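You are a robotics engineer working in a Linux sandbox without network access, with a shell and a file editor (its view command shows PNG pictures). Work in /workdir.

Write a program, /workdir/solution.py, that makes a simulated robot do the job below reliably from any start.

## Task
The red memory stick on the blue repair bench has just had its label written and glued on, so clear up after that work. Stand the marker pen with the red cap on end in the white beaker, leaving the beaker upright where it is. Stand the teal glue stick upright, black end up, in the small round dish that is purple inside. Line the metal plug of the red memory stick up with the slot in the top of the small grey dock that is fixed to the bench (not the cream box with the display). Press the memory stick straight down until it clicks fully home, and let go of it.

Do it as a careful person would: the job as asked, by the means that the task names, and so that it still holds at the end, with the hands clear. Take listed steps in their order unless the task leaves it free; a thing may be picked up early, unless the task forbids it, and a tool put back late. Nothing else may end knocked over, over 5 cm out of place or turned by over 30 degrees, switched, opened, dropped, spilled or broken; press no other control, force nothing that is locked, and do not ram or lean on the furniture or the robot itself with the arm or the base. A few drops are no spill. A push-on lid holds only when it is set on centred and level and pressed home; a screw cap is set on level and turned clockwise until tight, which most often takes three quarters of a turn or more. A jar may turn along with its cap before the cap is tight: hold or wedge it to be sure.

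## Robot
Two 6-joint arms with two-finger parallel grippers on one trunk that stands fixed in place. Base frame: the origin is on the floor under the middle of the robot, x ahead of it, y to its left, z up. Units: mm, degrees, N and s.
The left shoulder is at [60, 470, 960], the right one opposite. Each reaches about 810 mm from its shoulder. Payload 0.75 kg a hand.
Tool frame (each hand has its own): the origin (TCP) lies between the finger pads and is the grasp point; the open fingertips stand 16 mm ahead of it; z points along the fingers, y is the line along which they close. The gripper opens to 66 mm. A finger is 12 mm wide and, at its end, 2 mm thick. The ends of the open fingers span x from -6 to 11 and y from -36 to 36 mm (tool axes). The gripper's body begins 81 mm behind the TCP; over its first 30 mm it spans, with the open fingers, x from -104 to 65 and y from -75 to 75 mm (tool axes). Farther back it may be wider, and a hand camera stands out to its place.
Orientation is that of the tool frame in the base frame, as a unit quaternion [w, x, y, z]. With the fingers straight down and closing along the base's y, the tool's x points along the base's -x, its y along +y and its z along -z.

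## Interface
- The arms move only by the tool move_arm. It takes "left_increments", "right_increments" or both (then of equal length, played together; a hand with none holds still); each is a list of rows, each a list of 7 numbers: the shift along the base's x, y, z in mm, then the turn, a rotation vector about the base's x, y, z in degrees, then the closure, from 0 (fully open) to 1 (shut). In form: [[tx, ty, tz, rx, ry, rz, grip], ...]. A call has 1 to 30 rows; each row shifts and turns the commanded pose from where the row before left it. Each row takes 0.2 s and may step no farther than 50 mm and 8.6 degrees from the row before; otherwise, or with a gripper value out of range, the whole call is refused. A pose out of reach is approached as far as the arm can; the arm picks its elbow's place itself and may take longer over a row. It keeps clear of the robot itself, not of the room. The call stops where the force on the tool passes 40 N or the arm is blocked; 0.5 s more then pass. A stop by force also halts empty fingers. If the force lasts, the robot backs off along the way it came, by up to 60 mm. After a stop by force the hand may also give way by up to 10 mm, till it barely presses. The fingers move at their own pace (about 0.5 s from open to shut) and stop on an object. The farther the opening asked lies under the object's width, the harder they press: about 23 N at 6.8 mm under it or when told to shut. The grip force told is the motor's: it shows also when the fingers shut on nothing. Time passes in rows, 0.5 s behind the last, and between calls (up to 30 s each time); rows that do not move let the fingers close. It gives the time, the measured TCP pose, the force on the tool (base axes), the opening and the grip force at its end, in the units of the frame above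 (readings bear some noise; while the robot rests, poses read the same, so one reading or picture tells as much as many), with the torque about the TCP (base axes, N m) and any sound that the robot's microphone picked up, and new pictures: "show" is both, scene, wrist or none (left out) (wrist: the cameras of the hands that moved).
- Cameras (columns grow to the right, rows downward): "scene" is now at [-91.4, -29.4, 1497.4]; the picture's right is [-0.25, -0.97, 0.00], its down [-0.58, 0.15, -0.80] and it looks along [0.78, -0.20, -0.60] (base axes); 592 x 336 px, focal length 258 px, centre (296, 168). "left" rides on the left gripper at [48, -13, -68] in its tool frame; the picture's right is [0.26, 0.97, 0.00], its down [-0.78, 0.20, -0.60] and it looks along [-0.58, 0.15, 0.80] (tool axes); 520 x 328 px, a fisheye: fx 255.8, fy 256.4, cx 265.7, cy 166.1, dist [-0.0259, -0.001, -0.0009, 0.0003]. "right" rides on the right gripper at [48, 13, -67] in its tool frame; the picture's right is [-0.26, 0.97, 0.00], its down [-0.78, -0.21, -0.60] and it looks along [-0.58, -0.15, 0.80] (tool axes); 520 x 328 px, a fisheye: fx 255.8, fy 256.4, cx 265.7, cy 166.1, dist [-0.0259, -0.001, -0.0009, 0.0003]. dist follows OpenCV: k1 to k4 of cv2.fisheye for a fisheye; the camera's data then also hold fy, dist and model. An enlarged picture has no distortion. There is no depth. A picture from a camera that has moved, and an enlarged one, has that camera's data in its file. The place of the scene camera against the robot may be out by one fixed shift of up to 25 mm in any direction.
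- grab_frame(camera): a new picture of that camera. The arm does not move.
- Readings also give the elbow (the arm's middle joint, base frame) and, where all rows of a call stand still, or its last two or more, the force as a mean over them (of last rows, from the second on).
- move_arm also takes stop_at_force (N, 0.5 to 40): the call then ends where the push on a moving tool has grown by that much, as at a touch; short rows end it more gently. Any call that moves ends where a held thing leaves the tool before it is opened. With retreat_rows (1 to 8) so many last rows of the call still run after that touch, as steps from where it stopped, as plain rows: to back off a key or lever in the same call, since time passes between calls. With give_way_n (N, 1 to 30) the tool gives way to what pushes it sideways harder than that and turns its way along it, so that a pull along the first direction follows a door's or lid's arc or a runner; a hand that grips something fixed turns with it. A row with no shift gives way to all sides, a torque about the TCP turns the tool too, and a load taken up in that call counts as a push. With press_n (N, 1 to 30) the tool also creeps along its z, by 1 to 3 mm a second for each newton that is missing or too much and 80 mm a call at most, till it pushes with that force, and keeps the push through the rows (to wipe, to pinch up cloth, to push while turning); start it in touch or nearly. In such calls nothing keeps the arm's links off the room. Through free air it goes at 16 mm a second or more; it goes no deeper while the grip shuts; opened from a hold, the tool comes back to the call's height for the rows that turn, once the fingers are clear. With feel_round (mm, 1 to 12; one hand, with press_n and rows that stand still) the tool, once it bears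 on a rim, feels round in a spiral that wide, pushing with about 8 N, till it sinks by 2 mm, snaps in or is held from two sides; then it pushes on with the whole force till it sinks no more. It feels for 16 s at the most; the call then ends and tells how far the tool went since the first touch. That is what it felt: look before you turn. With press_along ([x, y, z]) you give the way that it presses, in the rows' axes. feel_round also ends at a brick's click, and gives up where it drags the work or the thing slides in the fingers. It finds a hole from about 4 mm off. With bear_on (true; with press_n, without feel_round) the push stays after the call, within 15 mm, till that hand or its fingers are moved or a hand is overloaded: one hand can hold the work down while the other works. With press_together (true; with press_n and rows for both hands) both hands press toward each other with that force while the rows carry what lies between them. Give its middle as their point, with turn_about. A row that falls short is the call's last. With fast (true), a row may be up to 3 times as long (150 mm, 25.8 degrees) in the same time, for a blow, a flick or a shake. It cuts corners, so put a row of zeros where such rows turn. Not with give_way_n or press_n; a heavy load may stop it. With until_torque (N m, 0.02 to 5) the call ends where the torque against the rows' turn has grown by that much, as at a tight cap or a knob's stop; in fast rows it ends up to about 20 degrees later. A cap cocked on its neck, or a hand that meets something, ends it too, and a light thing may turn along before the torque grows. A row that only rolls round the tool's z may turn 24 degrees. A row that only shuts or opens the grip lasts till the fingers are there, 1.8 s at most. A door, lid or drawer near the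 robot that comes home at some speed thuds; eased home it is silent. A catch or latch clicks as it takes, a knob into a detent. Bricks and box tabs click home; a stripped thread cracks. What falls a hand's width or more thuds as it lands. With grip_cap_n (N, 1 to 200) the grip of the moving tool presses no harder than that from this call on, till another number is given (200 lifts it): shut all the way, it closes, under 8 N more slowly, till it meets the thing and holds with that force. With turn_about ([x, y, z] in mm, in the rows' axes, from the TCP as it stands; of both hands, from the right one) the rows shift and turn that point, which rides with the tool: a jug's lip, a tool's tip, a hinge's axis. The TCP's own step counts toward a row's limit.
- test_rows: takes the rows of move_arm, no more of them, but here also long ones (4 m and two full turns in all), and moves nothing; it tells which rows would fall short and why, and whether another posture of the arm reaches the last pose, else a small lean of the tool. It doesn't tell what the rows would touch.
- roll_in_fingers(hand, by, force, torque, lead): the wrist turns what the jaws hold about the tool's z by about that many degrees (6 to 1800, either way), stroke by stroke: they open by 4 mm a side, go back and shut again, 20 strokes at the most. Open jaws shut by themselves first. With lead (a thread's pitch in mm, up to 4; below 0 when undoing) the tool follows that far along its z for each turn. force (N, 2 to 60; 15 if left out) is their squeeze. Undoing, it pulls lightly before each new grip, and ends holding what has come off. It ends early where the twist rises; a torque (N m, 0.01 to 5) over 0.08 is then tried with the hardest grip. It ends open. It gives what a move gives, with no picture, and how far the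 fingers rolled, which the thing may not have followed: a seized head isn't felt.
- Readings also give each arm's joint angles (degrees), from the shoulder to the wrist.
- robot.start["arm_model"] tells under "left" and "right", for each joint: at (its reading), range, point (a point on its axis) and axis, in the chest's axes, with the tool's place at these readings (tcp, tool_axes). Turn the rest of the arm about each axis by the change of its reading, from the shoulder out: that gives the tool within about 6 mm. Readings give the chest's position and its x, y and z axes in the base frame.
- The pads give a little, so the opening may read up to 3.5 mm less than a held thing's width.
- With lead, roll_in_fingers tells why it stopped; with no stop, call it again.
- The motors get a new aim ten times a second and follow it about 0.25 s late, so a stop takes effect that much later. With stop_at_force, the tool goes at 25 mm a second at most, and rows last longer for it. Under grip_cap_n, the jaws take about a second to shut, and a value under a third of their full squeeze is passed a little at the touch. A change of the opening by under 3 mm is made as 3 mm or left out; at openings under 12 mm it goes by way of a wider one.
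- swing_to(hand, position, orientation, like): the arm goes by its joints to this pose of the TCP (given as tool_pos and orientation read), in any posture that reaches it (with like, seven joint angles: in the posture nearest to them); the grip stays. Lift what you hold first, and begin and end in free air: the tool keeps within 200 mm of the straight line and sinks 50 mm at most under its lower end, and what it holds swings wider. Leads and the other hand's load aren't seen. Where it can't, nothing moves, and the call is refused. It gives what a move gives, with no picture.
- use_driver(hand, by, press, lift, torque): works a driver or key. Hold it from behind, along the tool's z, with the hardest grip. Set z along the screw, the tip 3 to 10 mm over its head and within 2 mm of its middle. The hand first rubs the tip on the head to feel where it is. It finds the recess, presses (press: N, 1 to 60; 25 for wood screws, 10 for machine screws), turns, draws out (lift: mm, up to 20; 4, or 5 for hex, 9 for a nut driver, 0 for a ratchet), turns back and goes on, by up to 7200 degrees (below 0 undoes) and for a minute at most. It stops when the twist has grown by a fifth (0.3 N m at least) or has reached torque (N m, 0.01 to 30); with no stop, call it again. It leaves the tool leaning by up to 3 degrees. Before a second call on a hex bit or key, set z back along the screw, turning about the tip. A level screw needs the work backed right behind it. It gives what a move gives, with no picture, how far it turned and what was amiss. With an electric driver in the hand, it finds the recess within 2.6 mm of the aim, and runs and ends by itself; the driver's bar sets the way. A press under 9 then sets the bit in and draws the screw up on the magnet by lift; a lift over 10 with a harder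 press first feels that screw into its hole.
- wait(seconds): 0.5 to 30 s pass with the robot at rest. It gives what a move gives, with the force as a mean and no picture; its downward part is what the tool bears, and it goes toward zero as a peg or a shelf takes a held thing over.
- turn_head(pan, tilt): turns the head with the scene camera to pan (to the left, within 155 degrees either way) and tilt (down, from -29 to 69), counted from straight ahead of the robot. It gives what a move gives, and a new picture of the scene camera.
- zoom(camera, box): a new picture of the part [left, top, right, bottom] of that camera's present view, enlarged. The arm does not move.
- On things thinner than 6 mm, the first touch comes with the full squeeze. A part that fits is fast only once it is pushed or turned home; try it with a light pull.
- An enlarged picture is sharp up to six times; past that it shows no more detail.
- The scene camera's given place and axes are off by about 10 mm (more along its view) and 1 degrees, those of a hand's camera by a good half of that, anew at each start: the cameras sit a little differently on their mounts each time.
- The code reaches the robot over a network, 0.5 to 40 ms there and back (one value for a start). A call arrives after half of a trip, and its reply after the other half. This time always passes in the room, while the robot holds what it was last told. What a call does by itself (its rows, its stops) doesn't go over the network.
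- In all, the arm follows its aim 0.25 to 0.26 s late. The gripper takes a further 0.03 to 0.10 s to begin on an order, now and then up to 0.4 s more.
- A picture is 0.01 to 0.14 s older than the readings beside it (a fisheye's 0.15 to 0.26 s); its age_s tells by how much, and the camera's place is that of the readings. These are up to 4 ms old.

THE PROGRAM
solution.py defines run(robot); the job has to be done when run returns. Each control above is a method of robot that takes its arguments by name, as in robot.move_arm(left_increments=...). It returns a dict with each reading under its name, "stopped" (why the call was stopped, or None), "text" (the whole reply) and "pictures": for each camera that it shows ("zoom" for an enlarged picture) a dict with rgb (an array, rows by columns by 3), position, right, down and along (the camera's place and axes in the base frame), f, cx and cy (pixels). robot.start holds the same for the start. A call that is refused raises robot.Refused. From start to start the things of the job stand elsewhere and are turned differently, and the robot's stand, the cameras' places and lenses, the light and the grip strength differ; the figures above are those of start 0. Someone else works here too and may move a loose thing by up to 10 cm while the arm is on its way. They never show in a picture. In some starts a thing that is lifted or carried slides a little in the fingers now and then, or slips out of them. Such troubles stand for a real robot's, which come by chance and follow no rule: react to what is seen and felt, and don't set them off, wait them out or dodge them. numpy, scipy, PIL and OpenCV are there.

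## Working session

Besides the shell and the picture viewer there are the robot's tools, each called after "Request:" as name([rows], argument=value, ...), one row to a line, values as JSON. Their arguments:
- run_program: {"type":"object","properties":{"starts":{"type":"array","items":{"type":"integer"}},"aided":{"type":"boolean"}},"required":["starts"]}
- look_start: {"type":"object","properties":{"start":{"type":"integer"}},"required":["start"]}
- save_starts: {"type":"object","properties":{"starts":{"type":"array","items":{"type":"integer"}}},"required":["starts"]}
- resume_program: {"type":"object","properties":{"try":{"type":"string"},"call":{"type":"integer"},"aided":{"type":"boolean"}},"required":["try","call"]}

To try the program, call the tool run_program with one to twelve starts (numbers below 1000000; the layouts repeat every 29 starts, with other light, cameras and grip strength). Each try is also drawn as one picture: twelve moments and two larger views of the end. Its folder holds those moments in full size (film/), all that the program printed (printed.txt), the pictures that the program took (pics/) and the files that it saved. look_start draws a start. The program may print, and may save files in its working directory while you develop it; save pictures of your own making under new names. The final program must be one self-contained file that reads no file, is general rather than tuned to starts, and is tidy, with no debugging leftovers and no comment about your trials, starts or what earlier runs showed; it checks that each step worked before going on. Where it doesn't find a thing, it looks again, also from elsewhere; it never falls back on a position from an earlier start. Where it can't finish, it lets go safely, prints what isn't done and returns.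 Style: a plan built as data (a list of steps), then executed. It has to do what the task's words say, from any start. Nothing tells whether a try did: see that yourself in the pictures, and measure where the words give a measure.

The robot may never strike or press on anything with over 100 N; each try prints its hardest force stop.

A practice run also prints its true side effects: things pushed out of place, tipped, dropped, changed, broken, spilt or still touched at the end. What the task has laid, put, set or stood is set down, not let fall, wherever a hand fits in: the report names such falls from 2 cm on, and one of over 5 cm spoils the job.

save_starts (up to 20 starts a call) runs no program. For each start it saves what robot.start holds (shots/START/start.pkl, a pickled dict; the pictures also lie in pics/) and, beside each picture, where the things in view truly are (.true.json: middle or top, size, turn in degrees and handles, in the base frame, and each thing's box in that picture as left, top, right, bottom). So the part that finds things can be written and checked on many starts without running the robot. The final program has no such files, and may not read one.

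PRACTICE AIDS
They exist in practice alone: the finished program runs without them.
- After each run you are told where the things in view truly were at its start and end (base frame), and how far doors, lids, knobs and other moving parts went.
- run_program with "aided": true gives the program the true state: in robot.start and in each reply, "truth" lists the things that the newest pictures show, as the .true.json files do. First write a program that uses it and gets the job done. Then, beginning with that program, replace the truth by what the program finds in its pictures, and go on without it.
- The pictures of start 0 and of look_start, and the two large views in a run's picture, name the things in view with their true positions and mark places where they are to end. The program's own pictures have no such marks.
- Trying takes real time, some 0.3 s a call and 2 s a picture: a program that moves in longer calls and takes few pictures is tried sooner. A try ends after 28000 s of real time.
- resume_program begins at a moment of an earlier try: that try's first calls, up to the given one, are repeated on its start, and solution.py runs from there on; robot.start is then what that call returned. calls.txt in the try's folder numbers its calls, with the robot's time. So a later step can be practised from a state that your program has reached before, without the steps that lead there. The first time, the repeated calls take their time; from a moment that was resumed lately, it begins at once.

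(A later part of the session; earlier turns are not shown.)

```bash
cd /workdir; python3 - <<'E'
import cv2,numpy as np
L=[(15,39),(26,263),(12,57),(12,53),(12,52),(2,67),(2,76),(0,527),(15,279),(26,272),(12,51),(15,64)]
g=[]
for s,n in L:
    i=cv2.imread(f'/workdir/runs/025_start{s}/v{n:03d}.jpg'); k=min(440/i.shape[1],330/i.shape[0]); i=cv2.resize(i,None,fx=k,fy=k,interpolation=cv2.INTER_AREA)
    c=np.zeros((330,440,3),np.uint8); c[:i.shape[0],:i.shape[1]]=i[:330,:440]; g.append(c)
cv2.imwrite('/tmp/a.png',np.vstack([np.hstack(g[i:i+4]) for i in range(0,12,4)]))
E
```

```text
(no output)
```

View /tmp/a.png

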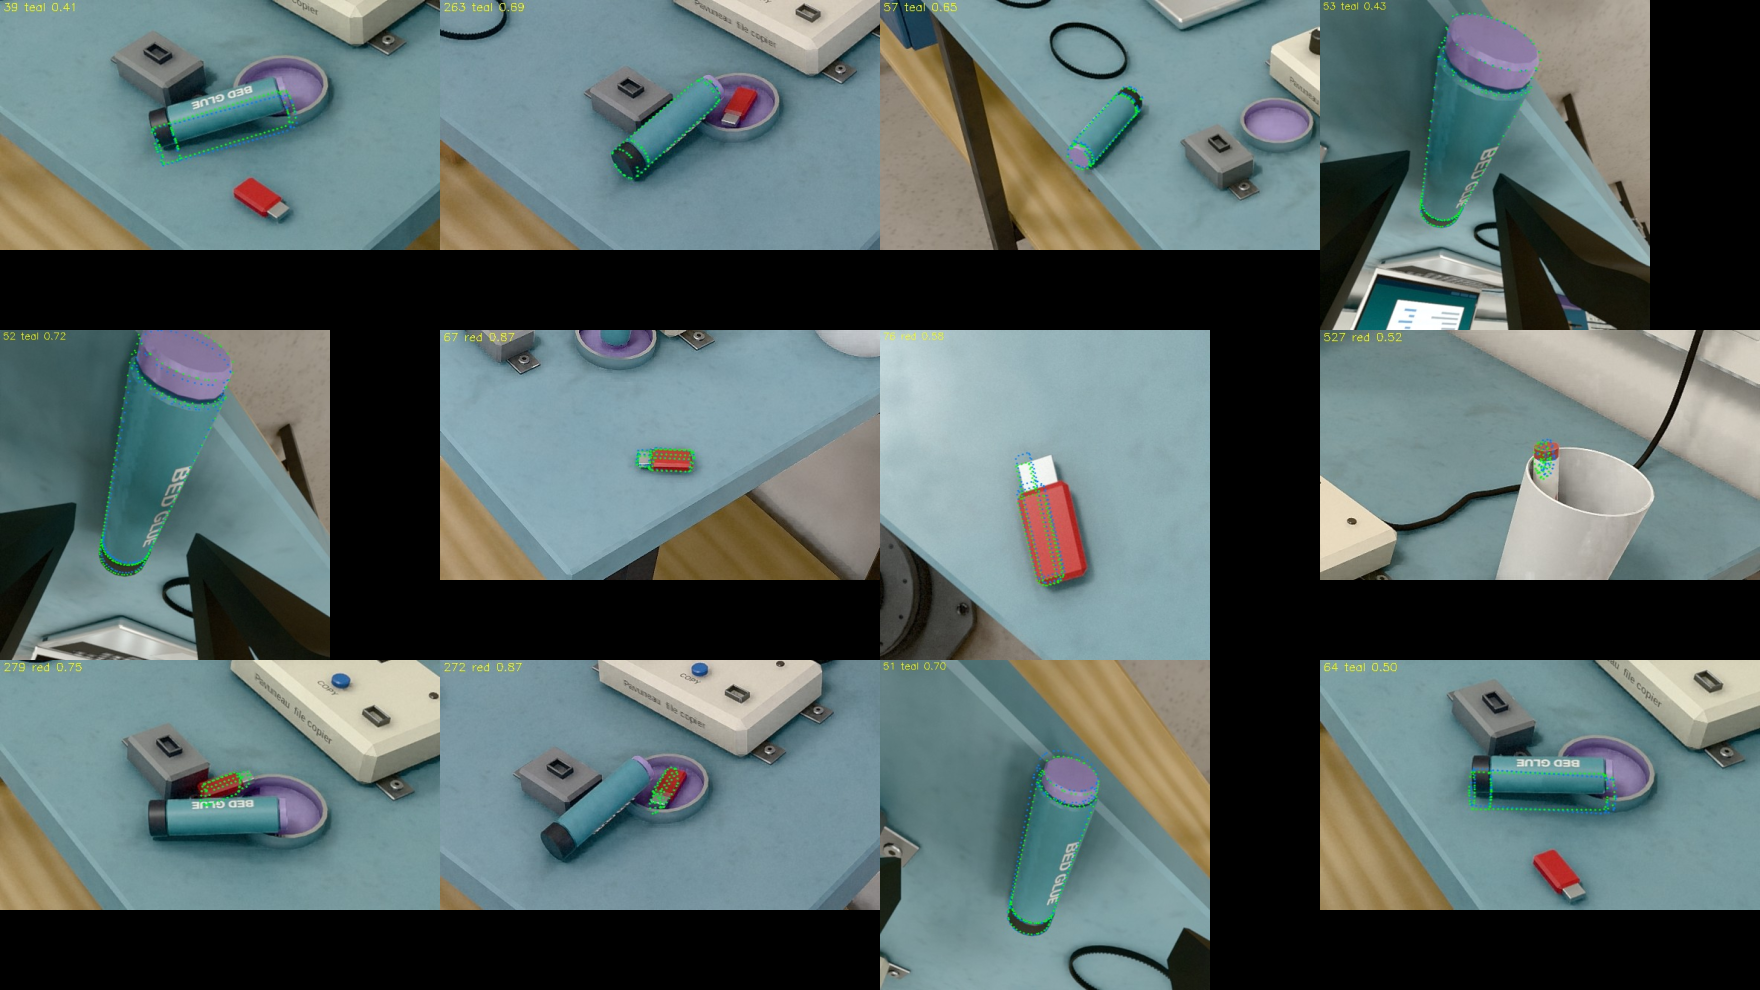

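```bash
cd /workdir; ls; ls src dev; wc -l src/*.py; cat dev/mk.sh; ls -d runs/* 2>/dev/null | tail -5
```

```text
dev
mont.py
pics
runs
shots
solution.py
src
start0
dev:
bias.py
box.py
col.py
dbg.py
e1.py
e10.py
e11.py
e12.py
e13.py
e2.py
e3.py
e4.py
e5.py
e6.py
e7.py
e8.py
e9.py
fault.py
fing.py
holds.py
holds2.py
kal.py
kal2.py
lay.py
lib.py
mk.sh
old_b_arm.py
old_c_shape.py
old_d_view.py
plan.py
plt.py
prof.py
route.py
shape.py
shape2.py
shape3.py
stiff.py
sum.sh
t.py
vs.py
wide.py

src:
a_geom.py
b_arm.py
c_shape.py
d_view.py
e_things.py
f_look.py
g_plan.py
h_moves.py
i_plug.py
x_check.py
y_steps.py
z_run.py
   92 src/a_geom.py
  195 src/b_arm.py
   77 src/c_shape.py
  206 src/d_view.py
   97 src/e_things.py
  238 src/f_look.py
  193 src/g_plan.py
  128 src/h_moves.py
   59 src/i_plug.py
   33 src/x_check.py
   27 src/y_steps.py
  103 src/z_run.py
 1448 total
#!/bin/bash
cat /workdir/src/*.py "$@" > /workdir/solution.py
runs/025_start15
runs/025_start2
runs/025_start23
runs/025_start26
runs/025_start3
```

```bash
cd /workdir; cat src/a_geom.py src/b_arm.py src/c_shape.py
```

```text
import heapq
import itertools
import re
from collections import namedtuple
from functools import lru_cache

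import cv2
import numpy as np
from scipy.ndimage import gaussian_filter1d
from scipy.spatial import ConvexHull
from scipy.spatial.transform import Rotation

# ---------------------------------------------------------------- geometry

UP = np.array([0.0, 0.0, 1.0])


def unit(v):
    v = np.asarray(v, float)
    return v / (np.linalg.norm(v, axis=-1, keepdims=True) + 1e-12)


def rot(x=0.0, y=0.0, z=0.0):
    """Rotation matrix of a rotation vector in degrees."""
    return cv2.Rodrigues(np.radians([x, y, z]))[0]


def rotvec(R):
    return np.degrees(Rotation.from_matrix(R).as_rotvec())


def pose(p=(0, 0, 0), R=None):
    T = np.eye(4)
    T[:3, 3] = p
    if R is not None:
        T[:3, :3] = R
    return T


def inv(T):
    return pose(-T[:3, :3].T @ T[:3, 3], T[:3, :3].T)


def carry(T, points):
    return np.asarray(points, float) @ T[:3, :3].T + T[:3, 3]


def shifted(T, by):
    return pose(by) @ T


def raised(T, height):
    return shifted(T, UP * height)


def angle(a, b):
    return np.degrees(np.arccos(np.clip(unit(a) @ unit(b), -1, 1)))


def heading(v):
    return np.degrees(np.arctan2(v[1], v[0]))


def turn_onto(a, b):
    """The smallest rotation that takes direction a to direction b."""
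    return rot(*(unit(np.cross(a, b)) * angle(a, b)))


def varied(T, change):
    """A pose shifted by change[:3] and turned about its origin by change[3:]."""
    return pose(T[:3, 3] + change[:3], rot(*change[3:]) @ T[:3, :3])


def straying(T, expected):
    return np.r_[T[:3, 3] - expected[:3, 3], rotvec(T[:3, :3] @ expected[:3, :3].T)]


def gap(A, B):
    """Distance and angle between two poses."""
    return np.linalg.norm(A[:3, 3] - B[:3, 3]), np.linalg.norm(rotvec(A[:3, :3] @ B[:3, :3].T))


def between(A, B, s):
    turn = rotvec(B[:3, :3] @ A[:3, :3].T)
    return pose(A[:3, 3] + s * (B[:3, 3] - A[:3, 3]), rot(*(s * turn)) @ A[:3, :3])


def leaning(towards, tilt, spin=0.0):
    """Tool axes with the fingers leaning from straight down towards a heading."""
    return rot(z=towards) @ rot(y=180.0 - tilt) @ rot(z=spin)


# -------------------------------------------------------------------- arms

SIDE = {"left": 1, "right": -1}
UPPER_ARM, FOREARM, HAND_LENGTH, ARM_OFFSET = 305.9, 300.0, 200.0, 11.2
JOINT_LOW = np.array([-120.0, -95.0, 24.0, -165.0, 9.0, -168.0])
JOINT_HIGH = np.array([120.0, 66.0, 165.0, 165.0, 121.0, 168.0])
PLAY = np.array([0.2, 1.8, 0.6, 0.1, 0.35, 0.1])   # dead band of each joint's friction
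STIFFNESS = np.array([4.0, 4.0, 5.0, 1.5, 1.5, 1.5])   # N m for each degree that a joint is short
STRETCHED = 55.0   # elbow angle under which the arm is near the end of its reach
FULL_OPENING = 66.0
PADS = pose((3.0, 0.0, 0.0))   # the middle of the fingertips, against the tool frame of the readings
# Deviations of what may be wrong with a reading: the six joints' zeros, then a shift and a turn
# of the whole. The first line holds before the hand camera has been used, the second from look to look.
FIRST_DOUBT = np.array([1.2, 0.5, 0.5, 2.2, 2.2, 2.2, 15, 15, 4, 0.3, 0.3, 0.3])
NEW_DOUBT = np.array([0, 0, 0, 0, 0, 0, 1.5, 1.5, 1.5, 0.6, 0.6, 0.6])


class Trouble(Exception):
    """A step did not work out; it may be tried again."""


def shoulder(hand):
    return np.array([60.0, 470.0 * SIDE[hand], 960.0])


def elbow(hand, q):
    link = rot(z=-SIDE[hand] * q[0]) @ rot(y=q[1] + ARM_OFFSET)
    return shoulder(hand) + UPPER_ARM * link[:, 2]


def forward(hand, q):
    s = SIDE[hand]
    fore = rot(z=-s * q[0]) @ rot(y=q[1] + q[2])
    R = fore @ rot(z=-s * q[3]) @ rot(y=q[4]) @ rot(z=-s * q[5])
    return pose(elbow(hand, q) + FOREARM * fore[:, 2] + HAND_LENGTH * R[:, 2], R)


def wrist_height(hand, q):
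    return carry(forward(hand, q), [0, 0, -HAND_LENGTH])[2]


def inverse(hand, T):
    """Joint angles for a tool pose, elbow up; the arm is straight where it is too far."""
    s = SIDE[hand]
    w = T[:3, 3] - HAND_LENGTH * T[:3, 2] - shoulder(hand)
    cosine = (w @ w - UPPER_ARM ** 2 - FOREARM ** 2) / (2 * UPPER_ARM * FOREARM)
    bend = np.arccos(np.clip(cosine, -1, 1))
    lift = np.degrees(np.arctan2(np.hypot(w[0], w[1]), w[2])
                      - np.arctan2(FOREARM * np.sin(bend), UPPER_ARM + FOREARM * np.cos(bend)))
    bend = np.degrees(bend)
    M = (rot(z=heading(w)) @ rot(y=lift + bend)).T @ T[:3, :3]
    return np.array([-s * heading(w), lift - ARM_OFFSET, bend + ARM_OFFSET, -s * heading(M[:, 2]),
                     angle(M[:, 2], UP), -s * heading((-M[2, 0], M[2, 1]))])


def levers(hand, q):
    """How far the tool moves for a degree of each joint."""
    return np.array([forward(hand, q + 0.01 * e)[:3, 3] - forward(hand, q)[:3, 3] for e in np.eye(6)]) / 0.01


def strain(hand, q, force):
    """How far the joint commands must lead for the tool to push with a force."""
    return np.degrees(levers(hand, q)) @ force / 1000 / STIFFNESS


def joint_room(q):
    """Degrees left to the nearest end of a joint's useful range."""
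    return min((q - JOINT_LOW).min(), (JOINT_HIGH - q).min())


class Arm:
    """One arm. Its pose is the motors' reading, corrected by what the hand camera has seen."""

    def __init__(self, robot, name):
        self.robot, self.name = robot, name
        self.errors, self.doubt = np.zeros(12), np.diag(FIRST_DOUBT ** 2)
        self.mount = None                 # correction of the camera's place on the hand
        self.held, self.hold = None, None   # the thing in the fingers and its pose in the tool frame
        self.sounds = []
        self.read(robot.start)
        self.camera = inv(self.measured) @ camera_pose(robot.start["pictures"][name])
        self.parked = np.r_[min(self.q[0], 20.0), self.q[1:]] + [0, -4, 12, 0, -8, 0]   # aside and drawn in
        self.grip = 1.0 - self.opening / FULL_OPENING
        self.command = self.q.copy()
        self.lag = -PLAY / 2   # where each joint comes to rest against its command, moving up

    def read(self, reply):
        w, x, y, z = reply[self.name + "_orientation"]
        self.reply = reply
        self.measured = pose(reply[self.name + "_tool_pos"], Rotation.from_quat([x, y, z, w]).as_matrix())
        self.q = inverse(self.name, self.measured)
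        self.opening = reply[self.name + "_opening"]
        for heard in re.findall(r"^heard.*", reply.get("text", ""), re.MULTILINE):
            self.sounds += re.findall(r"snap|click|pop", heard)

    @property
    def pose(self):
        return self.corrected(self.q)

    @property
    def berth(self):
        """How far the hand keeps off things on its way: farther until its camera has been used."""
        return FAR - 1 if self.mount is None else 22.0

    @property
    def clicked(self):
        """Whether a catch has been heard to take, and not to come undone since."""
        return self.sounds[-1:] in (["snap"], ["click"])

    def holding(self):
        return self.held is not None and 3 < self.opening < self.held.across(self.hold) + 8

    def corrected(self, q, errors=None):
        """The true pose of the tool where the joints read so."""
        errors = self.errors if errors is None else errors
        return varied(forward(self.name, q + errors[:6]) @ PADS, errors[6:])

    def posture(self, T):
        return inverse(self.name, varied(T, -self.errors[6:]) @ inv(PADS)) - self.errors[:6]

    def truly_at(self, T):
        """Takes in where the tool is seen to be, by a Kalman step on the errors of the readings."""
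        self.doubt += np.diag(NEW_DOUBT ** 2)
        slopes = np.array([straying(self.corrected(self.q, self.errors + 0.01 * e), self.pose)
                           for e in np.eye(12)]).T / 0.01
        gain = self.doubt @ slopes.T @ np.linalg.inv(slopes @ self.doubt @ slopes.T)
        for _ in range(3):
            self.errors += gain @ straying(T, self.pose)
        self.doubt -= gain @ slopes @ self.doubt

    def send(self, commands, **options):
        """Plays joint commands, one to a row, cut up where a row would be too long."""
        rows, last = [], forward(self.name, self.command)
        for q in commands:
            T = forward(self.name, q)
            step = np.r_[T[:3, 3] - last[:3, 3], rotvec(T[:3, :3] @ last[:3, :3].T)]
            n = 1 + int(max(np.linalg.norm(step[:3]) / 48, np.linalg.norm(step[3:]) / 8.4))
            rows += [[*map(float, step / n), float(np.clip(self.grip, 0, 1))]] * n
            last = T
        self.command = np.array(commands[-1])
        for i in range(0, len(rows), 30):
            self.read(self.robot.move_arm(**{self.name + "_increments": rows[i:i + 30]}, **options))
            if self.reply["stopped"]:
                self.command = self.q - np.clip(0, self.lag, self.lag + PLAY)
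                raise Trouble(f"the {self.name} arm was {self.reply['stopped']}")

    def follow(self, path, free=True, restarts=3):
        """Moves through joint postures. In free air it learns how far the joints lag.

        With the elbow stretched, friction alone can read as a force that stops the arm; it then goes on.
        """
        start, at, command, commands = self.q, self.q, self.command, []
        for q in path:
            ahead, back = q - self.lag, q - self.lag - PLAY
            command = np.where(q - at > 0.02, ahead, np.where(q - at < -0.02, back, np.clip(command, back, ahead)))
            commands.append(command)
            at = q
        try:
            self.send(commands + commands[-1:] * 2)
        except Trouble as stop:
            if not (free and restarts and self.q[2] < STRETCHED and "force" in str(stop)):
                raise
            reached = np.abs(np.array(path) - self.q).max(1).argmin()
            return self.follow(path[reached:], free, restarts - 1)
        if free:
            lag, moved = self.q - self.command, np.abs(self.q - start) > 0.06
            self.lag = np.where(moved & (command == ahead), lag,
                                np.where(moved & (command == back), lag - PLAY, np.clip(self.lag, lag - PLAY, lag)))

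    def line(self, T, step=12.0, free=True):
        """Moves the tool straight to a pose."""
        distance, turn = gap(self.pose, T)
        n = 1 + int(max(distance / step, turn / 4))
        self.follow([self.posture(between(self.pose, T, i / n)) for i in range(1, n + 1)], free)

    def settle(self, T, within=1.0, tries=4):
        for _ in range(tries):
            self.line(T)
            if gap(self.pose, T)[0] < within:
                break

    def set_opening(self, opening):
        self.grip = 1.0 - opening / FULL_OPENING
        self.send([self.command] * 3)


def by_joints(*postures):
    """The postures along a way that leads evenly through the ones given."""
    path = []
    for a, b in zip(postures, postures[1:]):
        n = 1 + int(np.abs((b - a) / [3, 3, 4, 6, 5, 6]).max())
        path += [a + (b - a) * i / n for i in range(1, n + 1)]
    return path


# ------------------------------------------------------------------ shapes


def block(x, y, z, chamfer=0.0):
    """Corners of a box given by its ranges, with its edges chamfered."""
    corners = np.array(list(itertools.product(x, y, z)), float)
    if not chamfer:
        return corners
    inward = -np.sign(corners - corners.mean(0)) * chamfer
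    return np.vstack([corners + inward * (1 - np.eye(3)[k]) for k in range(3)])


def turned(*profile, sides=32):
    """Corners of a body of revolution about z, from (radius, height) pairs."""
    a = np.arange(sides) * 2 * np.pi / sides
    return np.vstack([np.c_[r * np.cos(a), r * np.sin(a), np.full(sides, z)] for r, z in profile])


Edges = namedtuple("Edges", "point direction outward rim part ends share")


class Part:
    """A convex piece of a thing, of one colour."""

    def __init__(self, colour, corners, creases=True):
        self.colour, self.corners = colour, corners
        hull = ConvexHull(corners)
        self.planes = np.unique(hull.equations.round(5), axis=0)
        normals, ends, faces = hull.equations[:, :3], [], []
        for f, (triangle, neighbours) in enumerate(zip(hull.simplices, hull.neighbors)):
            for k, g in enumerate(neighbours):
                if g > f and normals[f] @ normals[g] < 0.9999:
                    ends.append(np.delete(triangle, k))
                    faces.append(normals[[f, g]])
        self.ends, self.faces = np.array(ends), np.array(faces)
        self.sharp = creases & ((self.faces[:, 0] * self.faces[:, 1]).sum(1) < 0.85)

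    def moved(self, T):
        return Part(self.colour, carry(T, self.corners))

    def depth(self, points):
        """Distance of points from the part, never too large; negative inside."""
        return (points @ self.planes[:, :3].T + self.planes[:, 3]).max(-1)

    def hides(self, points, eye, margin=-0.15):
        start = points @ self.planes[:, :3].T + self.planes[:, 3] - margin
        rate = (eye - points) @ self.planes[:, :3].T + 1e-9
        crossing = -start / rate
        return np.where(rate < 0, crossing, 0).max(1).clip(0) < np.where(rate > 0, crossing, 1).min(1)

    def edges(self, eye, spacing, number):
        """Evenly spaced points on the rim and the creases as seen from the eye."""
        a, b = self.corners[self.ends[:, 0]], self.corners[self.ends[:, 1]]
        front = np.einsum("efk,ek->ef", self.faces, eye - a) > 0
        rim = front[:, 0] != front[:, 1]
        across = np.cross(b - a, unit(eye - a))
        length = np.linalg.norm(across, axis=1) * (rim | self.sharp & front[:, 0]) + 1e-9
        stations = np.arange(spacing / 2, length.sum(), spacing)
        k = np.searchsorted(length.cumsum(), stations)
        share = ((length.cumsum()[k] - stations) / length[k])[:, None]
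        outward = unit(across) * np.sign((across * (a - self.corners.mean(0))).sum(1))[:, None]
        return Edges(a[k] + share * (b - a)[k], unit(b - a)[k], outward[k], rim[k],
                     np.full(len(k), number), self.ends[k], share)


def surface(parts, spacing):
    """Points spread over the surfaces of parts."""
    points = []
    for part in parts:
        for a, b, c in part.corners[ConvexHull(part.corners).simplices]:
            n = 1 + int(np.linalg.norm([a - b, b - c, c - a], axis=1).max() / spacing)
            points += [a + (b - a) * i / n + (c - a) * j / n for i in range(n + 1) for j in range(n + 1 - i)]
    corners = np.vstack([part.corners for part in parts])
    _, first = np.unique(np.round(np.array(points) / spacing), axis=0, return_index=True)
    return np.vstack([corners, np.array(points)[first]])
```

```bash
cd /workdir; cat src/d_view.py src/e_things.py
```

```text
# ------------------------------------------------------------------ seeing

# Ranges of log(red / green), log(blue / green) and log(green), each taken against the bench top.
ANY = (-9, 9)
COLOURS = {
    "bench": [((-0.14, 0.12), (-0.07, 0.07), (-0.6, 0.5))],
    "red": [((0.85, 9), ANY, ANY)],
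    "teal": [((-9, -0.25), (-0.1, 0.3), (-1.8, 0.4))],
    "purple": [((0.15, 0.85), (0.17, 9), (-1.7, 9))],
    "white": [((0.15, 0.48), (-0.15, 0.06), (-0.3, 9))],
    "cream": [((0.18, 0.55), (-0.42, -0.125), (-1.0, 9))],
    "grey": [((0.13, 0.45), (-0.15, 0.08), (-1.4, 0.3)), ((-0.14, 0.45), (-0.17, 0.12), (-2.0, -0.75))],
    "metal": [((0.1, 0.6), (-0.25, 0.1), ANY)],
    "black": [(ANY, ANY, (-9, -0.85))],
}
COLOUR_BLUR = np.array([0.1, 0.05, 0.25], np.float32)

Fit = namedtuple("Fit", "pose like evidence")


class View:
    """A picture with the place and the lens of its camera."""

    def __init__(self, picture, camera=None):
        self.camera = camera_pose(picture) if camera is None else camera
        self.rgb = np.asarray(picture["rgb"], np.float32)
        self.size = np.array(self.rgb.shape[1::-1])
        self.focal = np.array([picture["f"], picture.get("fy", picture["f"])])
        self.centre = np.array([picture["cx"], picture["cy"]]) - 0.5
        self.dist = picture["dist"] if picture.get("model") == "fisheye" else None
        blurred = cv2.GaussianBlur(self.rgb, (0, 0), 0.8)
        self.smooth = np.sqrt(blurred + 10)
        hues = np.log(blurred + 4) @ np.array([[1, 0, 0], [-1, -1, 1], [0, 1, 0]], np.float32)
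        bluish = ((hues > [-0.55, -0.05, 3.9]) & (hues < [-0.15, 0.2, 9])).all(-1)
        self.hues = hues - (np.median(hues[bluish], 0) if bluish.mean() > 0.02 else np.float32([-0.3, 0.06, 4.7]))
        self.masks = {}

    @property
    def eye(self):
        return self.camera[:3, 3]

    def mask(self, colour):
        """How well each pixel has this colour, from 0 to 1."""
        if colour not in self.masks:
            within = [np.minimum(self.hues - low, high - self.hues) / COLOUR_BLUR
                      for low, high in np.float32(COLOURS[colour]).swapaxes(1, 2)]
            self.masks[colour] = np.clip(np.array(within) + 0.5, 0, 1).prod(-1).max(0)
        return self.masks[colour]

    def bent(self, theta):
        return theta * np.polyval([*self.dist[::-1], 1], theta ** 2)

    def project(self, points):
        c = (np.asarray(points) - self.eye) @ self.camera[:3, :3]
        if self.dist is None:
            return self.centre + self.focal * c[..., :2] / np.maximum(c[..., 2:], 1e-3)
        r = np.hypot(c[..., :1], c[..., 1:2]) + 1e-9
        return self.centre + self.focal * c[..., :2] / r * self.bent(np.arctan2(r, c[..., 2:]))

    def inside(self, pixels, margin=0):
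        return ((pixels >= margin) & (pixels <= self.size - 1 - margin)).all(-1)

    def pixel_size(self, point):
        return np.linalg.norm(point - self.eye) / self.focal[0]


def camera_pose(picture):
    axes = np.c_[picture["right"], picture["down"], picture["along"]]
    return pose(picture["position"], Rotation.from_matrix(axes).as_matrix())


def sample(image, pixels):
    """The picture's values at an array of pixel positions with two or more axes."""
    at = np.clip(pixels, -1, 9999).astype(np.float32).reshape(len(pixels), -1, 2)
    values = cv2.remap(image, at, None, cv2.INTER_LINEAR, borderMode=cv2.BORDER_REPLICATE)
    return values.reshape(pixels.shape[:-1] + image.shape[2:])


def outline(parts, T, view, spacing, blockers=()):
    """The edges of a thing that nothing hides from a view, in the thing's frame."""
    eye, found = carry(inv(T), view.eye), []
    for number, part in enumerate(parts):
        edges = part.edges(eye, spacing, number)
        keep = np.ones(len(edges.point), bool)
        for other in parts:
            if other is not part:
                keep &= ~other.hides(edges.point, eye)
        found.append([column[keep] for column in edges])
    edges = Edges(*map(np.concatenate, zip(*found)))
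    keep = np.ones(len(edges.point), bool)
    for other, place in blockers:
        keep &= ~other.hides(carry(inv(place) @ T, edges.point), carry(inv(place), view.eye), 0.5)
    return Edges(*[column[keep] for column in edges]), len(keep)


def contrast(parts, T, view, width, shifts=np.zeros((1, 3)), blockers=()):
    """How well the thing's colours end at its outline, from 0 to 1, for each shift of its pose.

    Whatever is hidden or outside the picture is left out, as long as a third of the outline remains.
    """
    edges, whole = outline(parts, T, view, max(1.5 * width, 3.0), blockers)
    total, count = np.zeros(len(shifts)), np.zeros(len(shifts))
    for number, part in enumerate(parts):
        own = edges.rim & (edges.part == number)
        if part.colour and own.any():
            point, outward = edges.point[own], edges.outward[own]
            inward = min(width, 0.4 * np.ptp(part.corners, axis=0).min()) if part.colour != "purple" else width
            inner, outer = (view.project(carry(T, point + by * outward) + shifts[:, None]) for by in (-inward, width))
            seen = view.inside(inner) & view.inside(outer)
            mask = view.mask(part.colour)
            total += (seen * sample(mask, inner) * (1 - 0.8 * sample(mask, outer))).sum(1)
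            count += seen.sum(1)
    visible = count / max(count.max(), 1) * len(edges.point) / max(whole, 1)
    return total / np.maximum(count, 1) * np.minimum(1, 3 * visible)


def match(parts, T, view, edges, reach, by_colour):
    """For each edge point, the nearest strong step across the edge: normal, offset, weight."""
    pixels = view.project(carry(T, edges.point))
    normals = unit(view.project(carry(T, edges.point + 0.1 * edges.direction)) - pixels)[:, ::-1] * [1, -1]
    normals *= np.sign(((view.project(carry(T, edges.point + 0.1 * edges.outward)) - pixels) * normals).sum(1))[:, None]
    along = np.arange(-reach - 1, reach + 2)[:, None, None] * normals[:, None, None]
    aside = np.array([-1.5, 0, 1.5])[:, None] * (normals[:, None, None, ::-1] * [1, -1])
    at = pixels[:, None, None] + along + aside
    if by_colour:
        strength = np.zeros((len(at), 2 * reach + 1))
        for number, part in enumerate(parts):
            own = edges.rim & (edges.part == number)
            if part.colour and own.any():
                profile = gaussian_filter1d(sample(view.mask(part.colour), at[own]).mean(2), 1 + reach / 12)
                strength[own] = (profile[:, :-2] - profile[:, 2:]).clip(0) * (3 + reach / 4)
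    else:
        profile = sample(view.smooth, at).mean(2)
        strength = np.linalg.norm(profile[:, 2:] - profile[:, :-2], axis=-1)
    before, here, after = strength[:, :-2], strength[:, 1:-1], strength[:, 2:]
    offsets = np.arange(1 - reach, reach)
    merit = ((here >= before) & (here > after)) * np.tanh(here / 1.2) * np.exp(-(offsets / (0.7 * reach)) ** 2)
    best = np.arange(len(at)), merit.argmax(1)
    fine = 0.5 * (before - after)[best] / np.minimum((before - 2 * here + after)[best], -1e-6)
    weight = np.tanh(np.maximum(here[best] - 0.12, 0) / 0.5) * (merit[best] > 0) * view.inside(pixels, 3)
    return normals, offsets[best[1]] + fine.clip(-0.5, 0.5), weight


def fit(parts, T, view, spread, slack, blockers=(), colours=True):
    """Refines a thing's pose, first on the borders of its colours and then on all of its edges.

    spread holds the six deviations (mm, degrees) by which the pose may stray from the given one;
    slack is how far in mm the edges may lie from where they are first sought.
    """
    expected, spread = T, np.array(spread, float)
    for by_colour, shrink in [(colours, s) for s in (1, 1, 0.7, 0.5, 0.35)] + [(False, s) for s in (0.3, 0.2, 0, 0, 0)]:
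        pixel = view.pixel_size(T[:3, 3])
        edges, _ = outline(parts, T, view, 4 * pixel, blockers)
        if len(edges.point) < 8:
            break
        reach = int(np.clip(shrink * slack / pixel, 3, 48))
        normals, offset, weight = match(parts, T, view, edges, reach, by_colour)
        pixels = view.project(carry(T, edges.point))
        slopes = np.stack([((view.project(carry(varied(T, 0.01 * e), edges.point)) - pixels) * normals).sum(1)
                           for e in np.eye(6)], 1) / 0.01
        stray, change, left = straying(T, expected), np.zeros(6), 0.5 * offset
        for _ in range(3):
            trust = np.sqrt(weight / (1 + (left / (0.2 * reach)) ** 2)) / (0.5 * reach)
            change = np.linalg.lstsq(np.vstack([slopes * trust[:, None], np.diag(1 / spread)]),
                                     np.r_[offset * trust, -stray / spread], rcond=None)[0]
            left = offset - slopes @ change
        T = varied(T, change)
    return T


def likeness(parts, T, view, blockers=(), handicap=0.0):
    """How well a thing in this pose agrees with the picture, in colours and edges, from 0 to 1.

    Also the weight of evidence for it, which grows with the length of outline that agrees.
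    """
    pixel = view.pixel_size(T[:3, 3])
    edges, _ = outline(parts, T, view, 4 * pixel, blockers)
    if len(edges.point) < 8:
        return Fit(T, 0.0, -np.inf)
    _, offset, weight = match(parts, T, view, edges, 4, False)
    points = carry(T, edges.point)
    seen = view.inside(view.project(points), 3) & edges.rim
    sharp = (weight * np.exp(-(offset / 2) ** 2))[seen]
    colour = contrast(parts, T, view, max(1.5, 2.5 * pixel), blockers=blockers)[0]
    length = pixel / np.linalg.norm(points[seen] - view.eye, axis=1)
    return Fit(T, np.sqrt(colour * sharp.sum() / max(seen.sum(), edges.rim.sum() / 3, 1)),
               np.sqrt(colour) * (length * (sharp - 0.35 - handicap)).sum())


def search(parts, poses, view, radius, width, blockers=(), keep=4):
    """The best few of the poses given, each shifted over the bench by up to radius."""
    steps = np.arange(-radius, radius + 0.1, 0.7 * width)
    shifts = np.array([(x, y, 0) for x in steps for y in steps if np.hypot(x, y) <= radius + width])
    found = []
    for T in poses:
        near = shifts[view.inside(view.project(T[:3, 3] + shifts), -20)]
        if len(near):
            scores = contrast(parts, T, view, width, near, blockers)
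            found.append((scores.max(), shifted(T, near[scores.argmax()])))
    best = []
    for score, T in sorted(found, key=lambda item: -item[0]):
        if score > 0.15 and len(best) < keep and all(np.max(np.divide(gap(T, B), [4 * width, 25])) > 1 for B in best):
            best.append(T)
    return best


# ------------------------------------------------------------------ things

BENCH_TOP = 900.0
FINGER_TIP = 16.0
SLOT_FLOOR = 10.0   # how far above the middle of the dock the plug ends when it is home
FAR = 45.0   # distances beyond this count as clear
LYING = np.array([[0.0, 0.0, 1.0], [1.0, 0.0, 0.0], [0.0, 1.0, 0.0]])   # z along the bench, y up


class Thing:
    """A thing on the bench: its visible parts about its middle, how it can rest, and where it is."""

    def __init__(self, name, parts, rests, bulk=None, fixed=False, most_roll=28):
        self.name, self.parts, self.rests, self.fixed = name, parts, rests, fixed
        self.most_roll = most_roll   # how far a hand that picks it up may be rolled about its axis
        self.bulk = [Part(None, corners) for corners in bulk] if bulk else parts   # what the hand must avoid
        self.corners = np.vstack([part.corners for part in parts])
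        self.length = np.ptp(self.corners[:, 2])
        self.round = np.isclose(*np.ptp(self.corners[:, :2], axis=0))
        self.radius = max(np.linalg.norm(part.corners, axis=1).max() for part in self.bulk)
        self.grain = np.clip(self.radius / 9, 3.0, 10.0)
        self.points = surface(parts, 12)
        self.pose = None
        self.inside = None     # the thing that it stands in
        self.clicked = False   # whether it has clicked home there
        self.tried = []        # the grips used on it so far; a new try should differ

    def across(self, hold):
        """Its width between fingers that hold it so."""
        return np.ptp(self.corners[:, :2] @ unit(hold[1, :2]))

    def resting(self, place, R):
        """The pose in which it rests on the bench at this place when turned so."""
        return pose([place[0], place[1], BENCH_TOP - (self.corners @ R[2]).min()], R)

    def levelled(self, T):
        """The resting pose that is nearest to a pose."""
        R, yaws = max(self.rests, key=lambda rest: abs(rest[0][2] @ T[2, :3]))
        return self.resting(T[:3, 3], rot(z=heading(T[:3, :3] @ R[0]) * (len(yaws) > 1)) @ R)

    def distance(self, points):
        """How near the nearest of the points comes to it, up to FAR."""
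        near = points[np.linalg.norm(points - self.pose[:3, 3], axis=1) < self.radius + FAR]
        near = carry(inv(self.pose), near)
        return min(part.depth(near).min(initial=FAR) for part in self.bulk)


def make_things():
    upright, level, lying = (np.eye(3), [0]), (np.eye(3), range(0, 180, 10)), (LYING, range(0, 360, 10))
    on_edge = (LYING @ rot(z=90), range(0, 360, 10))
    case = block((-90, 90), (-60, 60), (-20, 20), 7)
    body, slot = block((-30, 30), (-20, 20), (-15, 10), 3), block((-9.4, 9.4), (-5.85, 5.85), (10, 15))
    stave = np.array([(r + thick, r * side, z) for r, z in ((33, -60), (40.5, 60))
                      for thick in (0, 3.5) for side in (-0.29, 0.29)])
    return {
        "box": Thing("cream box", [Part("cream", case)], [level], fixed=True,
                     bulk=[case, block((-80, 80), (-50, 50), (20, 36)), block((-112, 112), (-50, 50), (-20, -14))]),
        "beaker": Thing("beaker", [Part("white", turned((36.2, -60), (44, 60)))], [upright],
                        bulk=[stave @ rot(z=a) for a in range(0, 360, 30)]),
        "glue": Thing("glue stick", [Part("teal", turned((12.85, -43.8), (12.85, 37.4))),
                                     Part(None, turned((11.8, -49), (11.8, -43.8))),
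                                     Part("black", turned((13.15, 37.4), (13.15, 49)))], [upright, lying]),
        "dish": Thing("dish", [Part("purple", turned((31.9, 5.8), (31.9, 6.05))),
                               Part(None, turned((35, -6), (35, 6)))], [upright]),
        "dock": Thing("dock", [Part("grey", body), Part("black", slot)], [level], fixed=True,
                      bulk=[body, slot, block((-50, 50), (-13, 13), (-15, -9))]),
        "pen": Thing("marker pen", [Part("red", turned((9.15, 20.8), (9.15, 63.3), (7, 67.5))),
                                    Part("white", turned((8.7, -59.7), (8.7, 18.6))),
                                    Part("red", turned((8.7, -67.5), (8.7, -59.7)))], [lying]),
        "stick": Thing("memory stick", [Part("red", block((-9, 9), (-4.5, 4.5), (-11.5, 20.5), 2)),
                                        Part("metal", block((-6, 6), (-2.25, 2.25), (-20.5, -11.5)))],
                       [lying, on_edge], most_roll=14),
    }


@lru_cache(maxsize=None)
def finger_parts(opening):
    """The front and the rear pieces of both fingers, in the tool frame."""
    tip = [(x, y, FINGER_TIP) for x in (-4.9, 4.9) for y in (0, 1.7)]
    middle = [(-18.5, 3.8, -22), (16.4, 3.8, -22), (-14.5, 18.8, -22), (12.5, 18.8, -22)]
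    root = [(x, y, -75) for x in (-32, 30) for y in (9, 30)]
    return [[Part("black", (np.array(piece) + [0, opening / 2, 0]) * [1, side, 1], creases=False) for side in (-1, 1)]
            for piece in (tip + middle, middle + root)]


HAND_BODY = [Part(None, corners) for corners in (
    block((-28, 28), (-75, 75), (-105, -78)), block((-104, 0), (-27, 27), (-135, -81)),
    block((40, 66), (-28, 28), (-105, -65)), turned((45, -105), (45, -230), sides=8))]


@lru_cache(maxsize=None)
def hand_points(opening):
    """Points on the fronts of the fingers, and on the rest of the hand."""
    front, rear = finger_parts(opening)
    return surface(front, 6), surface(rear + HAND_BODY, 12)
```

```bash
cd /workdir; cat src/f_look.py
```

```text
# ----------------------------------------------------------------- looking

SEEN, CLEAR = 0.6, 0.75                   # likeness from which a thing counts as seen, and as beyond doubt
ON_BENCH = (20, 20, 0.5, 0.5, 0.5, 10)    # how far a fit may stray, in mm and degrees
NEAR_BENCH = (20, 20, 6, 1, 1, 10)
FREE = (25, 25, 25, 4, 4, 4)
IN_FINGERS = (7, 0.7, 7, 1.5, 8, 1.5)
WORK_AREA = np.array([[120.0, -500.0], [950.0, 600.0]])
GRID = 4.0


def bench_grid(height):
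    """Points over the work area; rows run along y and columns along x."""
    grid = np.mgrid[tuple(slice(low, high, GRID) for low, high in WORK_AREA.T)].T
    return np.insert(grid, 2, height, axis=-1)


def locate(parts, guesses, view, radius, grain, spread, blockers=(), keep=4):
    """The pose near the guesses that is most like the picture, and its likeness."""
    found = [fit(parts, guesses[0], view, spread, share * grain, blockers, colours=False) for share in (0.6, 1.8)]
    for T in search(parts, guesses, view, radius, grain, blockers, keep):
        for slack in (2.5 * grain, grain):
            T = fit(parts, T, view, spread, slack, blockers)
        found.append(T)
    handicaps = [0.03 * min(np.linalg.norm(straying(T, guesses[0]) / spread), 4) for T in found]
    fits = [likeness(parts, T, view, blockers, handicap) for T, handicap in zip(found, handicaps)]
    return max(fits, key=lambda one: one.evidence)[:2]


def slides(hold):
    """The poses that a held thing may have slid into: along its axis and about the pads."""
    pads = pose((0, 0, FINGER_TIP - 5))
    return [pads @ pose(R=rot(y=swing)) @ inv(pads) @ hold @ pose((0, 0, along))
            for along in (0, -5, 5, -11, 11, -18, 18) for swing in (0, -7, 7, -15, 15, -24, 24, -35, 35)]


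class Workshop:
    """The robot and what it knows about the things on the bench."""

    def __init__(self, robot):
        self.robot = robot
        self.arms = {name: Arm(robot, name) for name in SIDE}
        self.things = make_things()
        self.lenses = {name: View(picture) for name, picture in robot.start["pictures"].items()}
        self.head_given = self.lenses["scene"].camera
        self.head_fix = np.eye(4)
        self.bare = None   # which points of the bench grid are bare bench top
        self.rim = None    # the outline of the bench top

    def standing(self, *but):
        """The things whose places are known and that no hand holds."""
        held = [arm.held for arm in self.arms.values()]
        return [thing for thing in self.things.values() if thing.pose is not None and thing not in [*held, *but]]

    def placed(self, camera, given):
        """Where a camera truly is, from the place that its picture gives."""
        if camera == "scene":
            return self.head_fix @ given
        arm = self.arms[camera]
        mount = np.eye(4) if arm.mount is None else arm.mount
        return arm.pose @ mount @ pose(arm.camera[:3, 3], arm.measured[:3, :3].T @ given[:3, :3])

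    def picture(self, camera, points=None, margin=25.0):
        """A new view from a camera: the whole of it, or the part round some points."""
        lens, arm = self.lenses[camera], self.arms.get(camera)
        if points is None:
            reply = self.robot.grab_frame(camera=camera)
        else:
            lens.camera = self.placed(camera, arm.measured @ arm.camera if arm else self.head_given)
            pixels, border = lens.project(points), margin / lens.pixel_size(points.mean(0))
            low, high = np.clip([pixels.min(0) - border, pixels.max(0) + border], 0, lens.size)
            half = np.minimum(np.maximum((high - low) / 2, [50, 30]), lens.size / 2)
            middle = np.clip((low + high) / 2, half, lens.size - half)
            reply = self.robot.zoom(camera=camera, box=[int(v) for v in np.r_[middle - half, middle + half]])
        picture, = reply["pictures"].values()
        return View(picture, self.placed(camera, camera_pose(picture)))

    def blockers(self, camera, *but):
        """The parts that may hide something from a camera, each with its pose."""
        found = [(part, thing.pose) for thing in self.standing(*but) for part in thing.parts]
        for name, arm in self.arms.items():
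            front, rear = finger_parts(round(arm.opening))
            if camera in (name, "scene"):
                found += [(part, arm.pose) for part in front + rear + HAND_BODY * (camera == "scene")]
                if arm.held and arm.held not in but:
                    found += [(part, arm.pose @ arm.hold) for part in arm.held.parts]
        return found

    def vacant(self, thing, T):
        """Whether no other thing is known to fill the place of this pose."""
        points = carry(T, 0.8 * thing.points)
        return all(part.depth(carry(inv(other.pose), points)).min() > -3
                   for other in self.standing(thing) for part in other.parts
                   if "dish" not in (thing.name, other.name) and other.inside is not thing)

    def candidates(self, thing, camera, view):
        """Resting poses of a thing that a view makes likely, sought at the patches of its colour."""
        key = thing.parts[0]
        pixel = view.pixel_size(np.r_[WORK_AREA.mean(0), BENCH_TOP])
        grain, size = max(thing.grain, 1.3 * pixel), np.median(np.ptp(key.corners, axis=0)) / pixel
        patch, around, bench = (cv2.GaussianBlur(view.mask(colour), (0, 0), share * size)
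                                for colour, share in ((key.colour, 0.25), (key.colour, 0.9), ("bench", 0.9)))
        merit = (patch - around) * np.minimum(bench, 0.3)
        poses = []
        for R, yaws in thing.rests:
            ways = [thing.resting((0, 0), rot(z=yaw) @ R) for yaw in yaws]
            places = bench_grid(carry(ways[0], key.corners.mean(0))[2])
            pixels = view.project(places)
            score = sample(merit, pixels) * view.inside(pixels)
            for _ in range(8):
                place = places[np.unravel_index(score.argmax(), score.shape)]
                if score.max() > 0.01:
                    poses += [shifted(T, place - carry(T, key.corners.mean(0))) for T in ways]
                score[np.linalg.norm(places - place, axis=-1) < max(25, 0.5 * size * pixel)] = 0
        blockers = self.blockers(camera, thing)
        found = [fit(thing.parts, T, view, ON_BENCH, 2 * grain, blockers)
                 for T in search(thing.parts, poses, view, 3.5 * grain, grain, keep=12)]
        found = [T for T in found if self.vacant(thing, T)]
        return sorted(found, key=lambda T: -likeness(thing.parts, T, view, blockers).like)[:3]

    def confirm(self, thing, camera, guess, radius=12.0, spread=ON_BENCH):
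        """Looks closely where a thing is thought to be. Returns its pose and the likeness."""
        view = self.picture(camera, carry(guess, thing.corners), radius + 12)
        guesses = [varied(guess, np.array([0, 0, 0, 0, 0, yaw])) for yaw in (0, -12, 12, 180)]
        return locate(thing.parts, guesses, view, radius, thing.grain, spread, self.blockers(camera, thing))

    def level_head(self, guess):
        """Corrects the scene camera's height and tilt so that the fixed box stands on the bench."""
        box = self.things["box"]
        T, like = self.confirm(box, "scene", guess, 30.0, FREE)
        if like > SEEN:
            box.pose = box.levelled(T) if box.pose is None else min(
                (box.pose, box.pose @ pose(R=rot(z=180))), key=lambda B: gap(B, T)[1])
            self.head_fix = box.pose @ inv(T) @ self.head_fix
        return like > SEEN

    def turn_head(self, pan, tilt):
        reply = self.robot.turn_head(pan=float(pan), tilt=float(tilt))
        self.head_given = camera_pose(reply["pictures"]["scene"])
        if self.things["box"].pose is not None:
            self.level_head(self.things["box"].pose)

    def find(self, thing, camera="scene"):
        """Seeks a resting thing with one camera, first where it was. Returns whether it is seen."""
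        box = self.things["box"]
        if box.pose is None and not (camera == "scene" and any(
                self.level_head(T) for T in self.candidates(box, camera, self.picture(camera)))):
            return False

        def guesses():
            if thing.pose is not None:
                yield thing.levelled(thing.pose)
            yield from self.candidates(thing, camera, self.picture(camera, carry(box.pose, box.corners), 260))
            yield from self.candidates(thing, camera, self.picture(camera))

        best = SEEN
        for guess in guesses():
            T, like = self.confirm(thing, camera, guess)
            if like > best and self.vacant(thing, T):
                best, thing.pose = like, thing.levelled(T)
            if best > CLEAR:
                break
        return best > SEEN

    def map_bench(self):
        """Finds the bare bench top round the box, and its outline, with the scene camera."""
        view, grid = self.picture("scene"), bench_grid(BENCH_TOP)
        pixels = view.project(grid)
        bare = np.uint8((sample(view.mask("bench"), pixels) > 0.3) & view.inside(pixels))
        _, patches = cv2.connectedComponents(bare)
        near = np.linalg.norm(grid - self.things["box"].pose[:3, 3], axis=-1) < 250
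        self.bare = bare * (patches == np.bincount(patches[near], bare[near]).argmax())
        self.rim = cv2.convexHull(np.float32(grid[self.bare > 0][:, :2]))

    def margin(self, point):
        """How far in from the edges of the bench a point lies."""
        return cv2.pointPolygonTest(self.rim, (float(point[0]), float(point[1])), True)

    def calibrate(self, arm, view):
        """Finds how the hand camera sits on its mount, from the outline of the fingers."""
        front, rear = finger_parts(round(arm.opening))
        camera, view.camera = view.camera, inv(arm.pose) @ view.camera
        found = []
        for T in search(front, [pose((0, 0, z)) for z in range(-24, 25, 3)], view, 20, 2.0, keep=3):
            for _ in range(2):
                T = fit(front, T, view, (6, 6, 6, 0.5, 0.5, 0.5), 4, [(part, T) for part in rear])
            found.append(likeness(front, T, view, [(part, T) for part in rear]))
        best = max(found, key=lambda one: one.like, default=None)
        if best is None or best.like < CLEAR:
            raise Trouble(f"the {arm.name} camera does not show its fingers clearly")
        arm.mount = inv(best.pose)
        view.camera = arm.pose @ arm.mount @ view.camera

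    def take_bearings(self, arm):
        """Corrects an arm's pose by what its camera sees of the known things."""
        view = self.picture(arm.name)
        if arm.mount is None:
            self.calibrate(arm, view)
        things = [thing for thing in self.standing()
                  if not thing.inside and view.inside(view.project(carry(thing.pose, thing.points))).mean() > 0.4]
        if not things:
            return
        origin = pose(np.mean([thing.pose[:3, 3] for thing in things], axis=0))
        parts = [part.moved(inv(origin) @ thing.pose) for thing in things for part in thing.parts]
        guesses = [varied(origin, np.array([0, 0, z, 0, 0, yaw])) for z in (0, -12, 12) for yaw in (0, -4, 4)]
        blockers = self.blockers(arm.name, *self.standing())
        T, like = locate(parts, guesses, view, 25.0 if arm.errors.any() else 49.0, 7.0, FREE, blockers, keep=2)
        if like > 0.45:
            arm.truly_at(origin @ inv(T) @ arm.pose)

    def sight(self, arm, thing):
        """Finds a resting thing exactly, with the camera of a hand that is near it."""
        T, like = self.confirm(thing, arm.name, thing.pose, 16.0, NEAR_BENCH)
        now = thing.pose if thing.inside else thing.levelled(T)
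        if like < SEEN or gap(now, thing.pose)[1] > 25:
            raise Trouble(f"the {thing.name} is not where it was")
        thing.pose = now
        arm.errors[6:9] += now[:3, 3] - T[:3, 3]

    def watch(self, arm, thing):
        """Finds a loose thing once more, and seeks it afresh if it has been moved."""
        try:
            self.sight(arm, thing)
        except Trouble:
            if not any(self.find(thing, camera) for camera in ("scene", arm.name)):
                raise

    def inspect_hold(self, arm, view=None):
        """Finds how the held thing sits in the fingers. Returns the likeness of that."""
        thing = arm.held
        view = view or self.picture(arm.name, carry(arm.pose @ arm.hold, thing.corners), 20)
        view.camera = inv(arm.pose) @ view.camera
        blockers = [(part, inv(arm.pose) @ place)
                    for part, place in self.blockers(arm.name, thing, self.things["beaker"])]
        T, like = locate(thing.parts, slides(arm.hold), view, 4.5, 3.0, IN_FINGERS, blockers, keep=6)
        if like > 0.5:
            arm.hold = T
        return like
```

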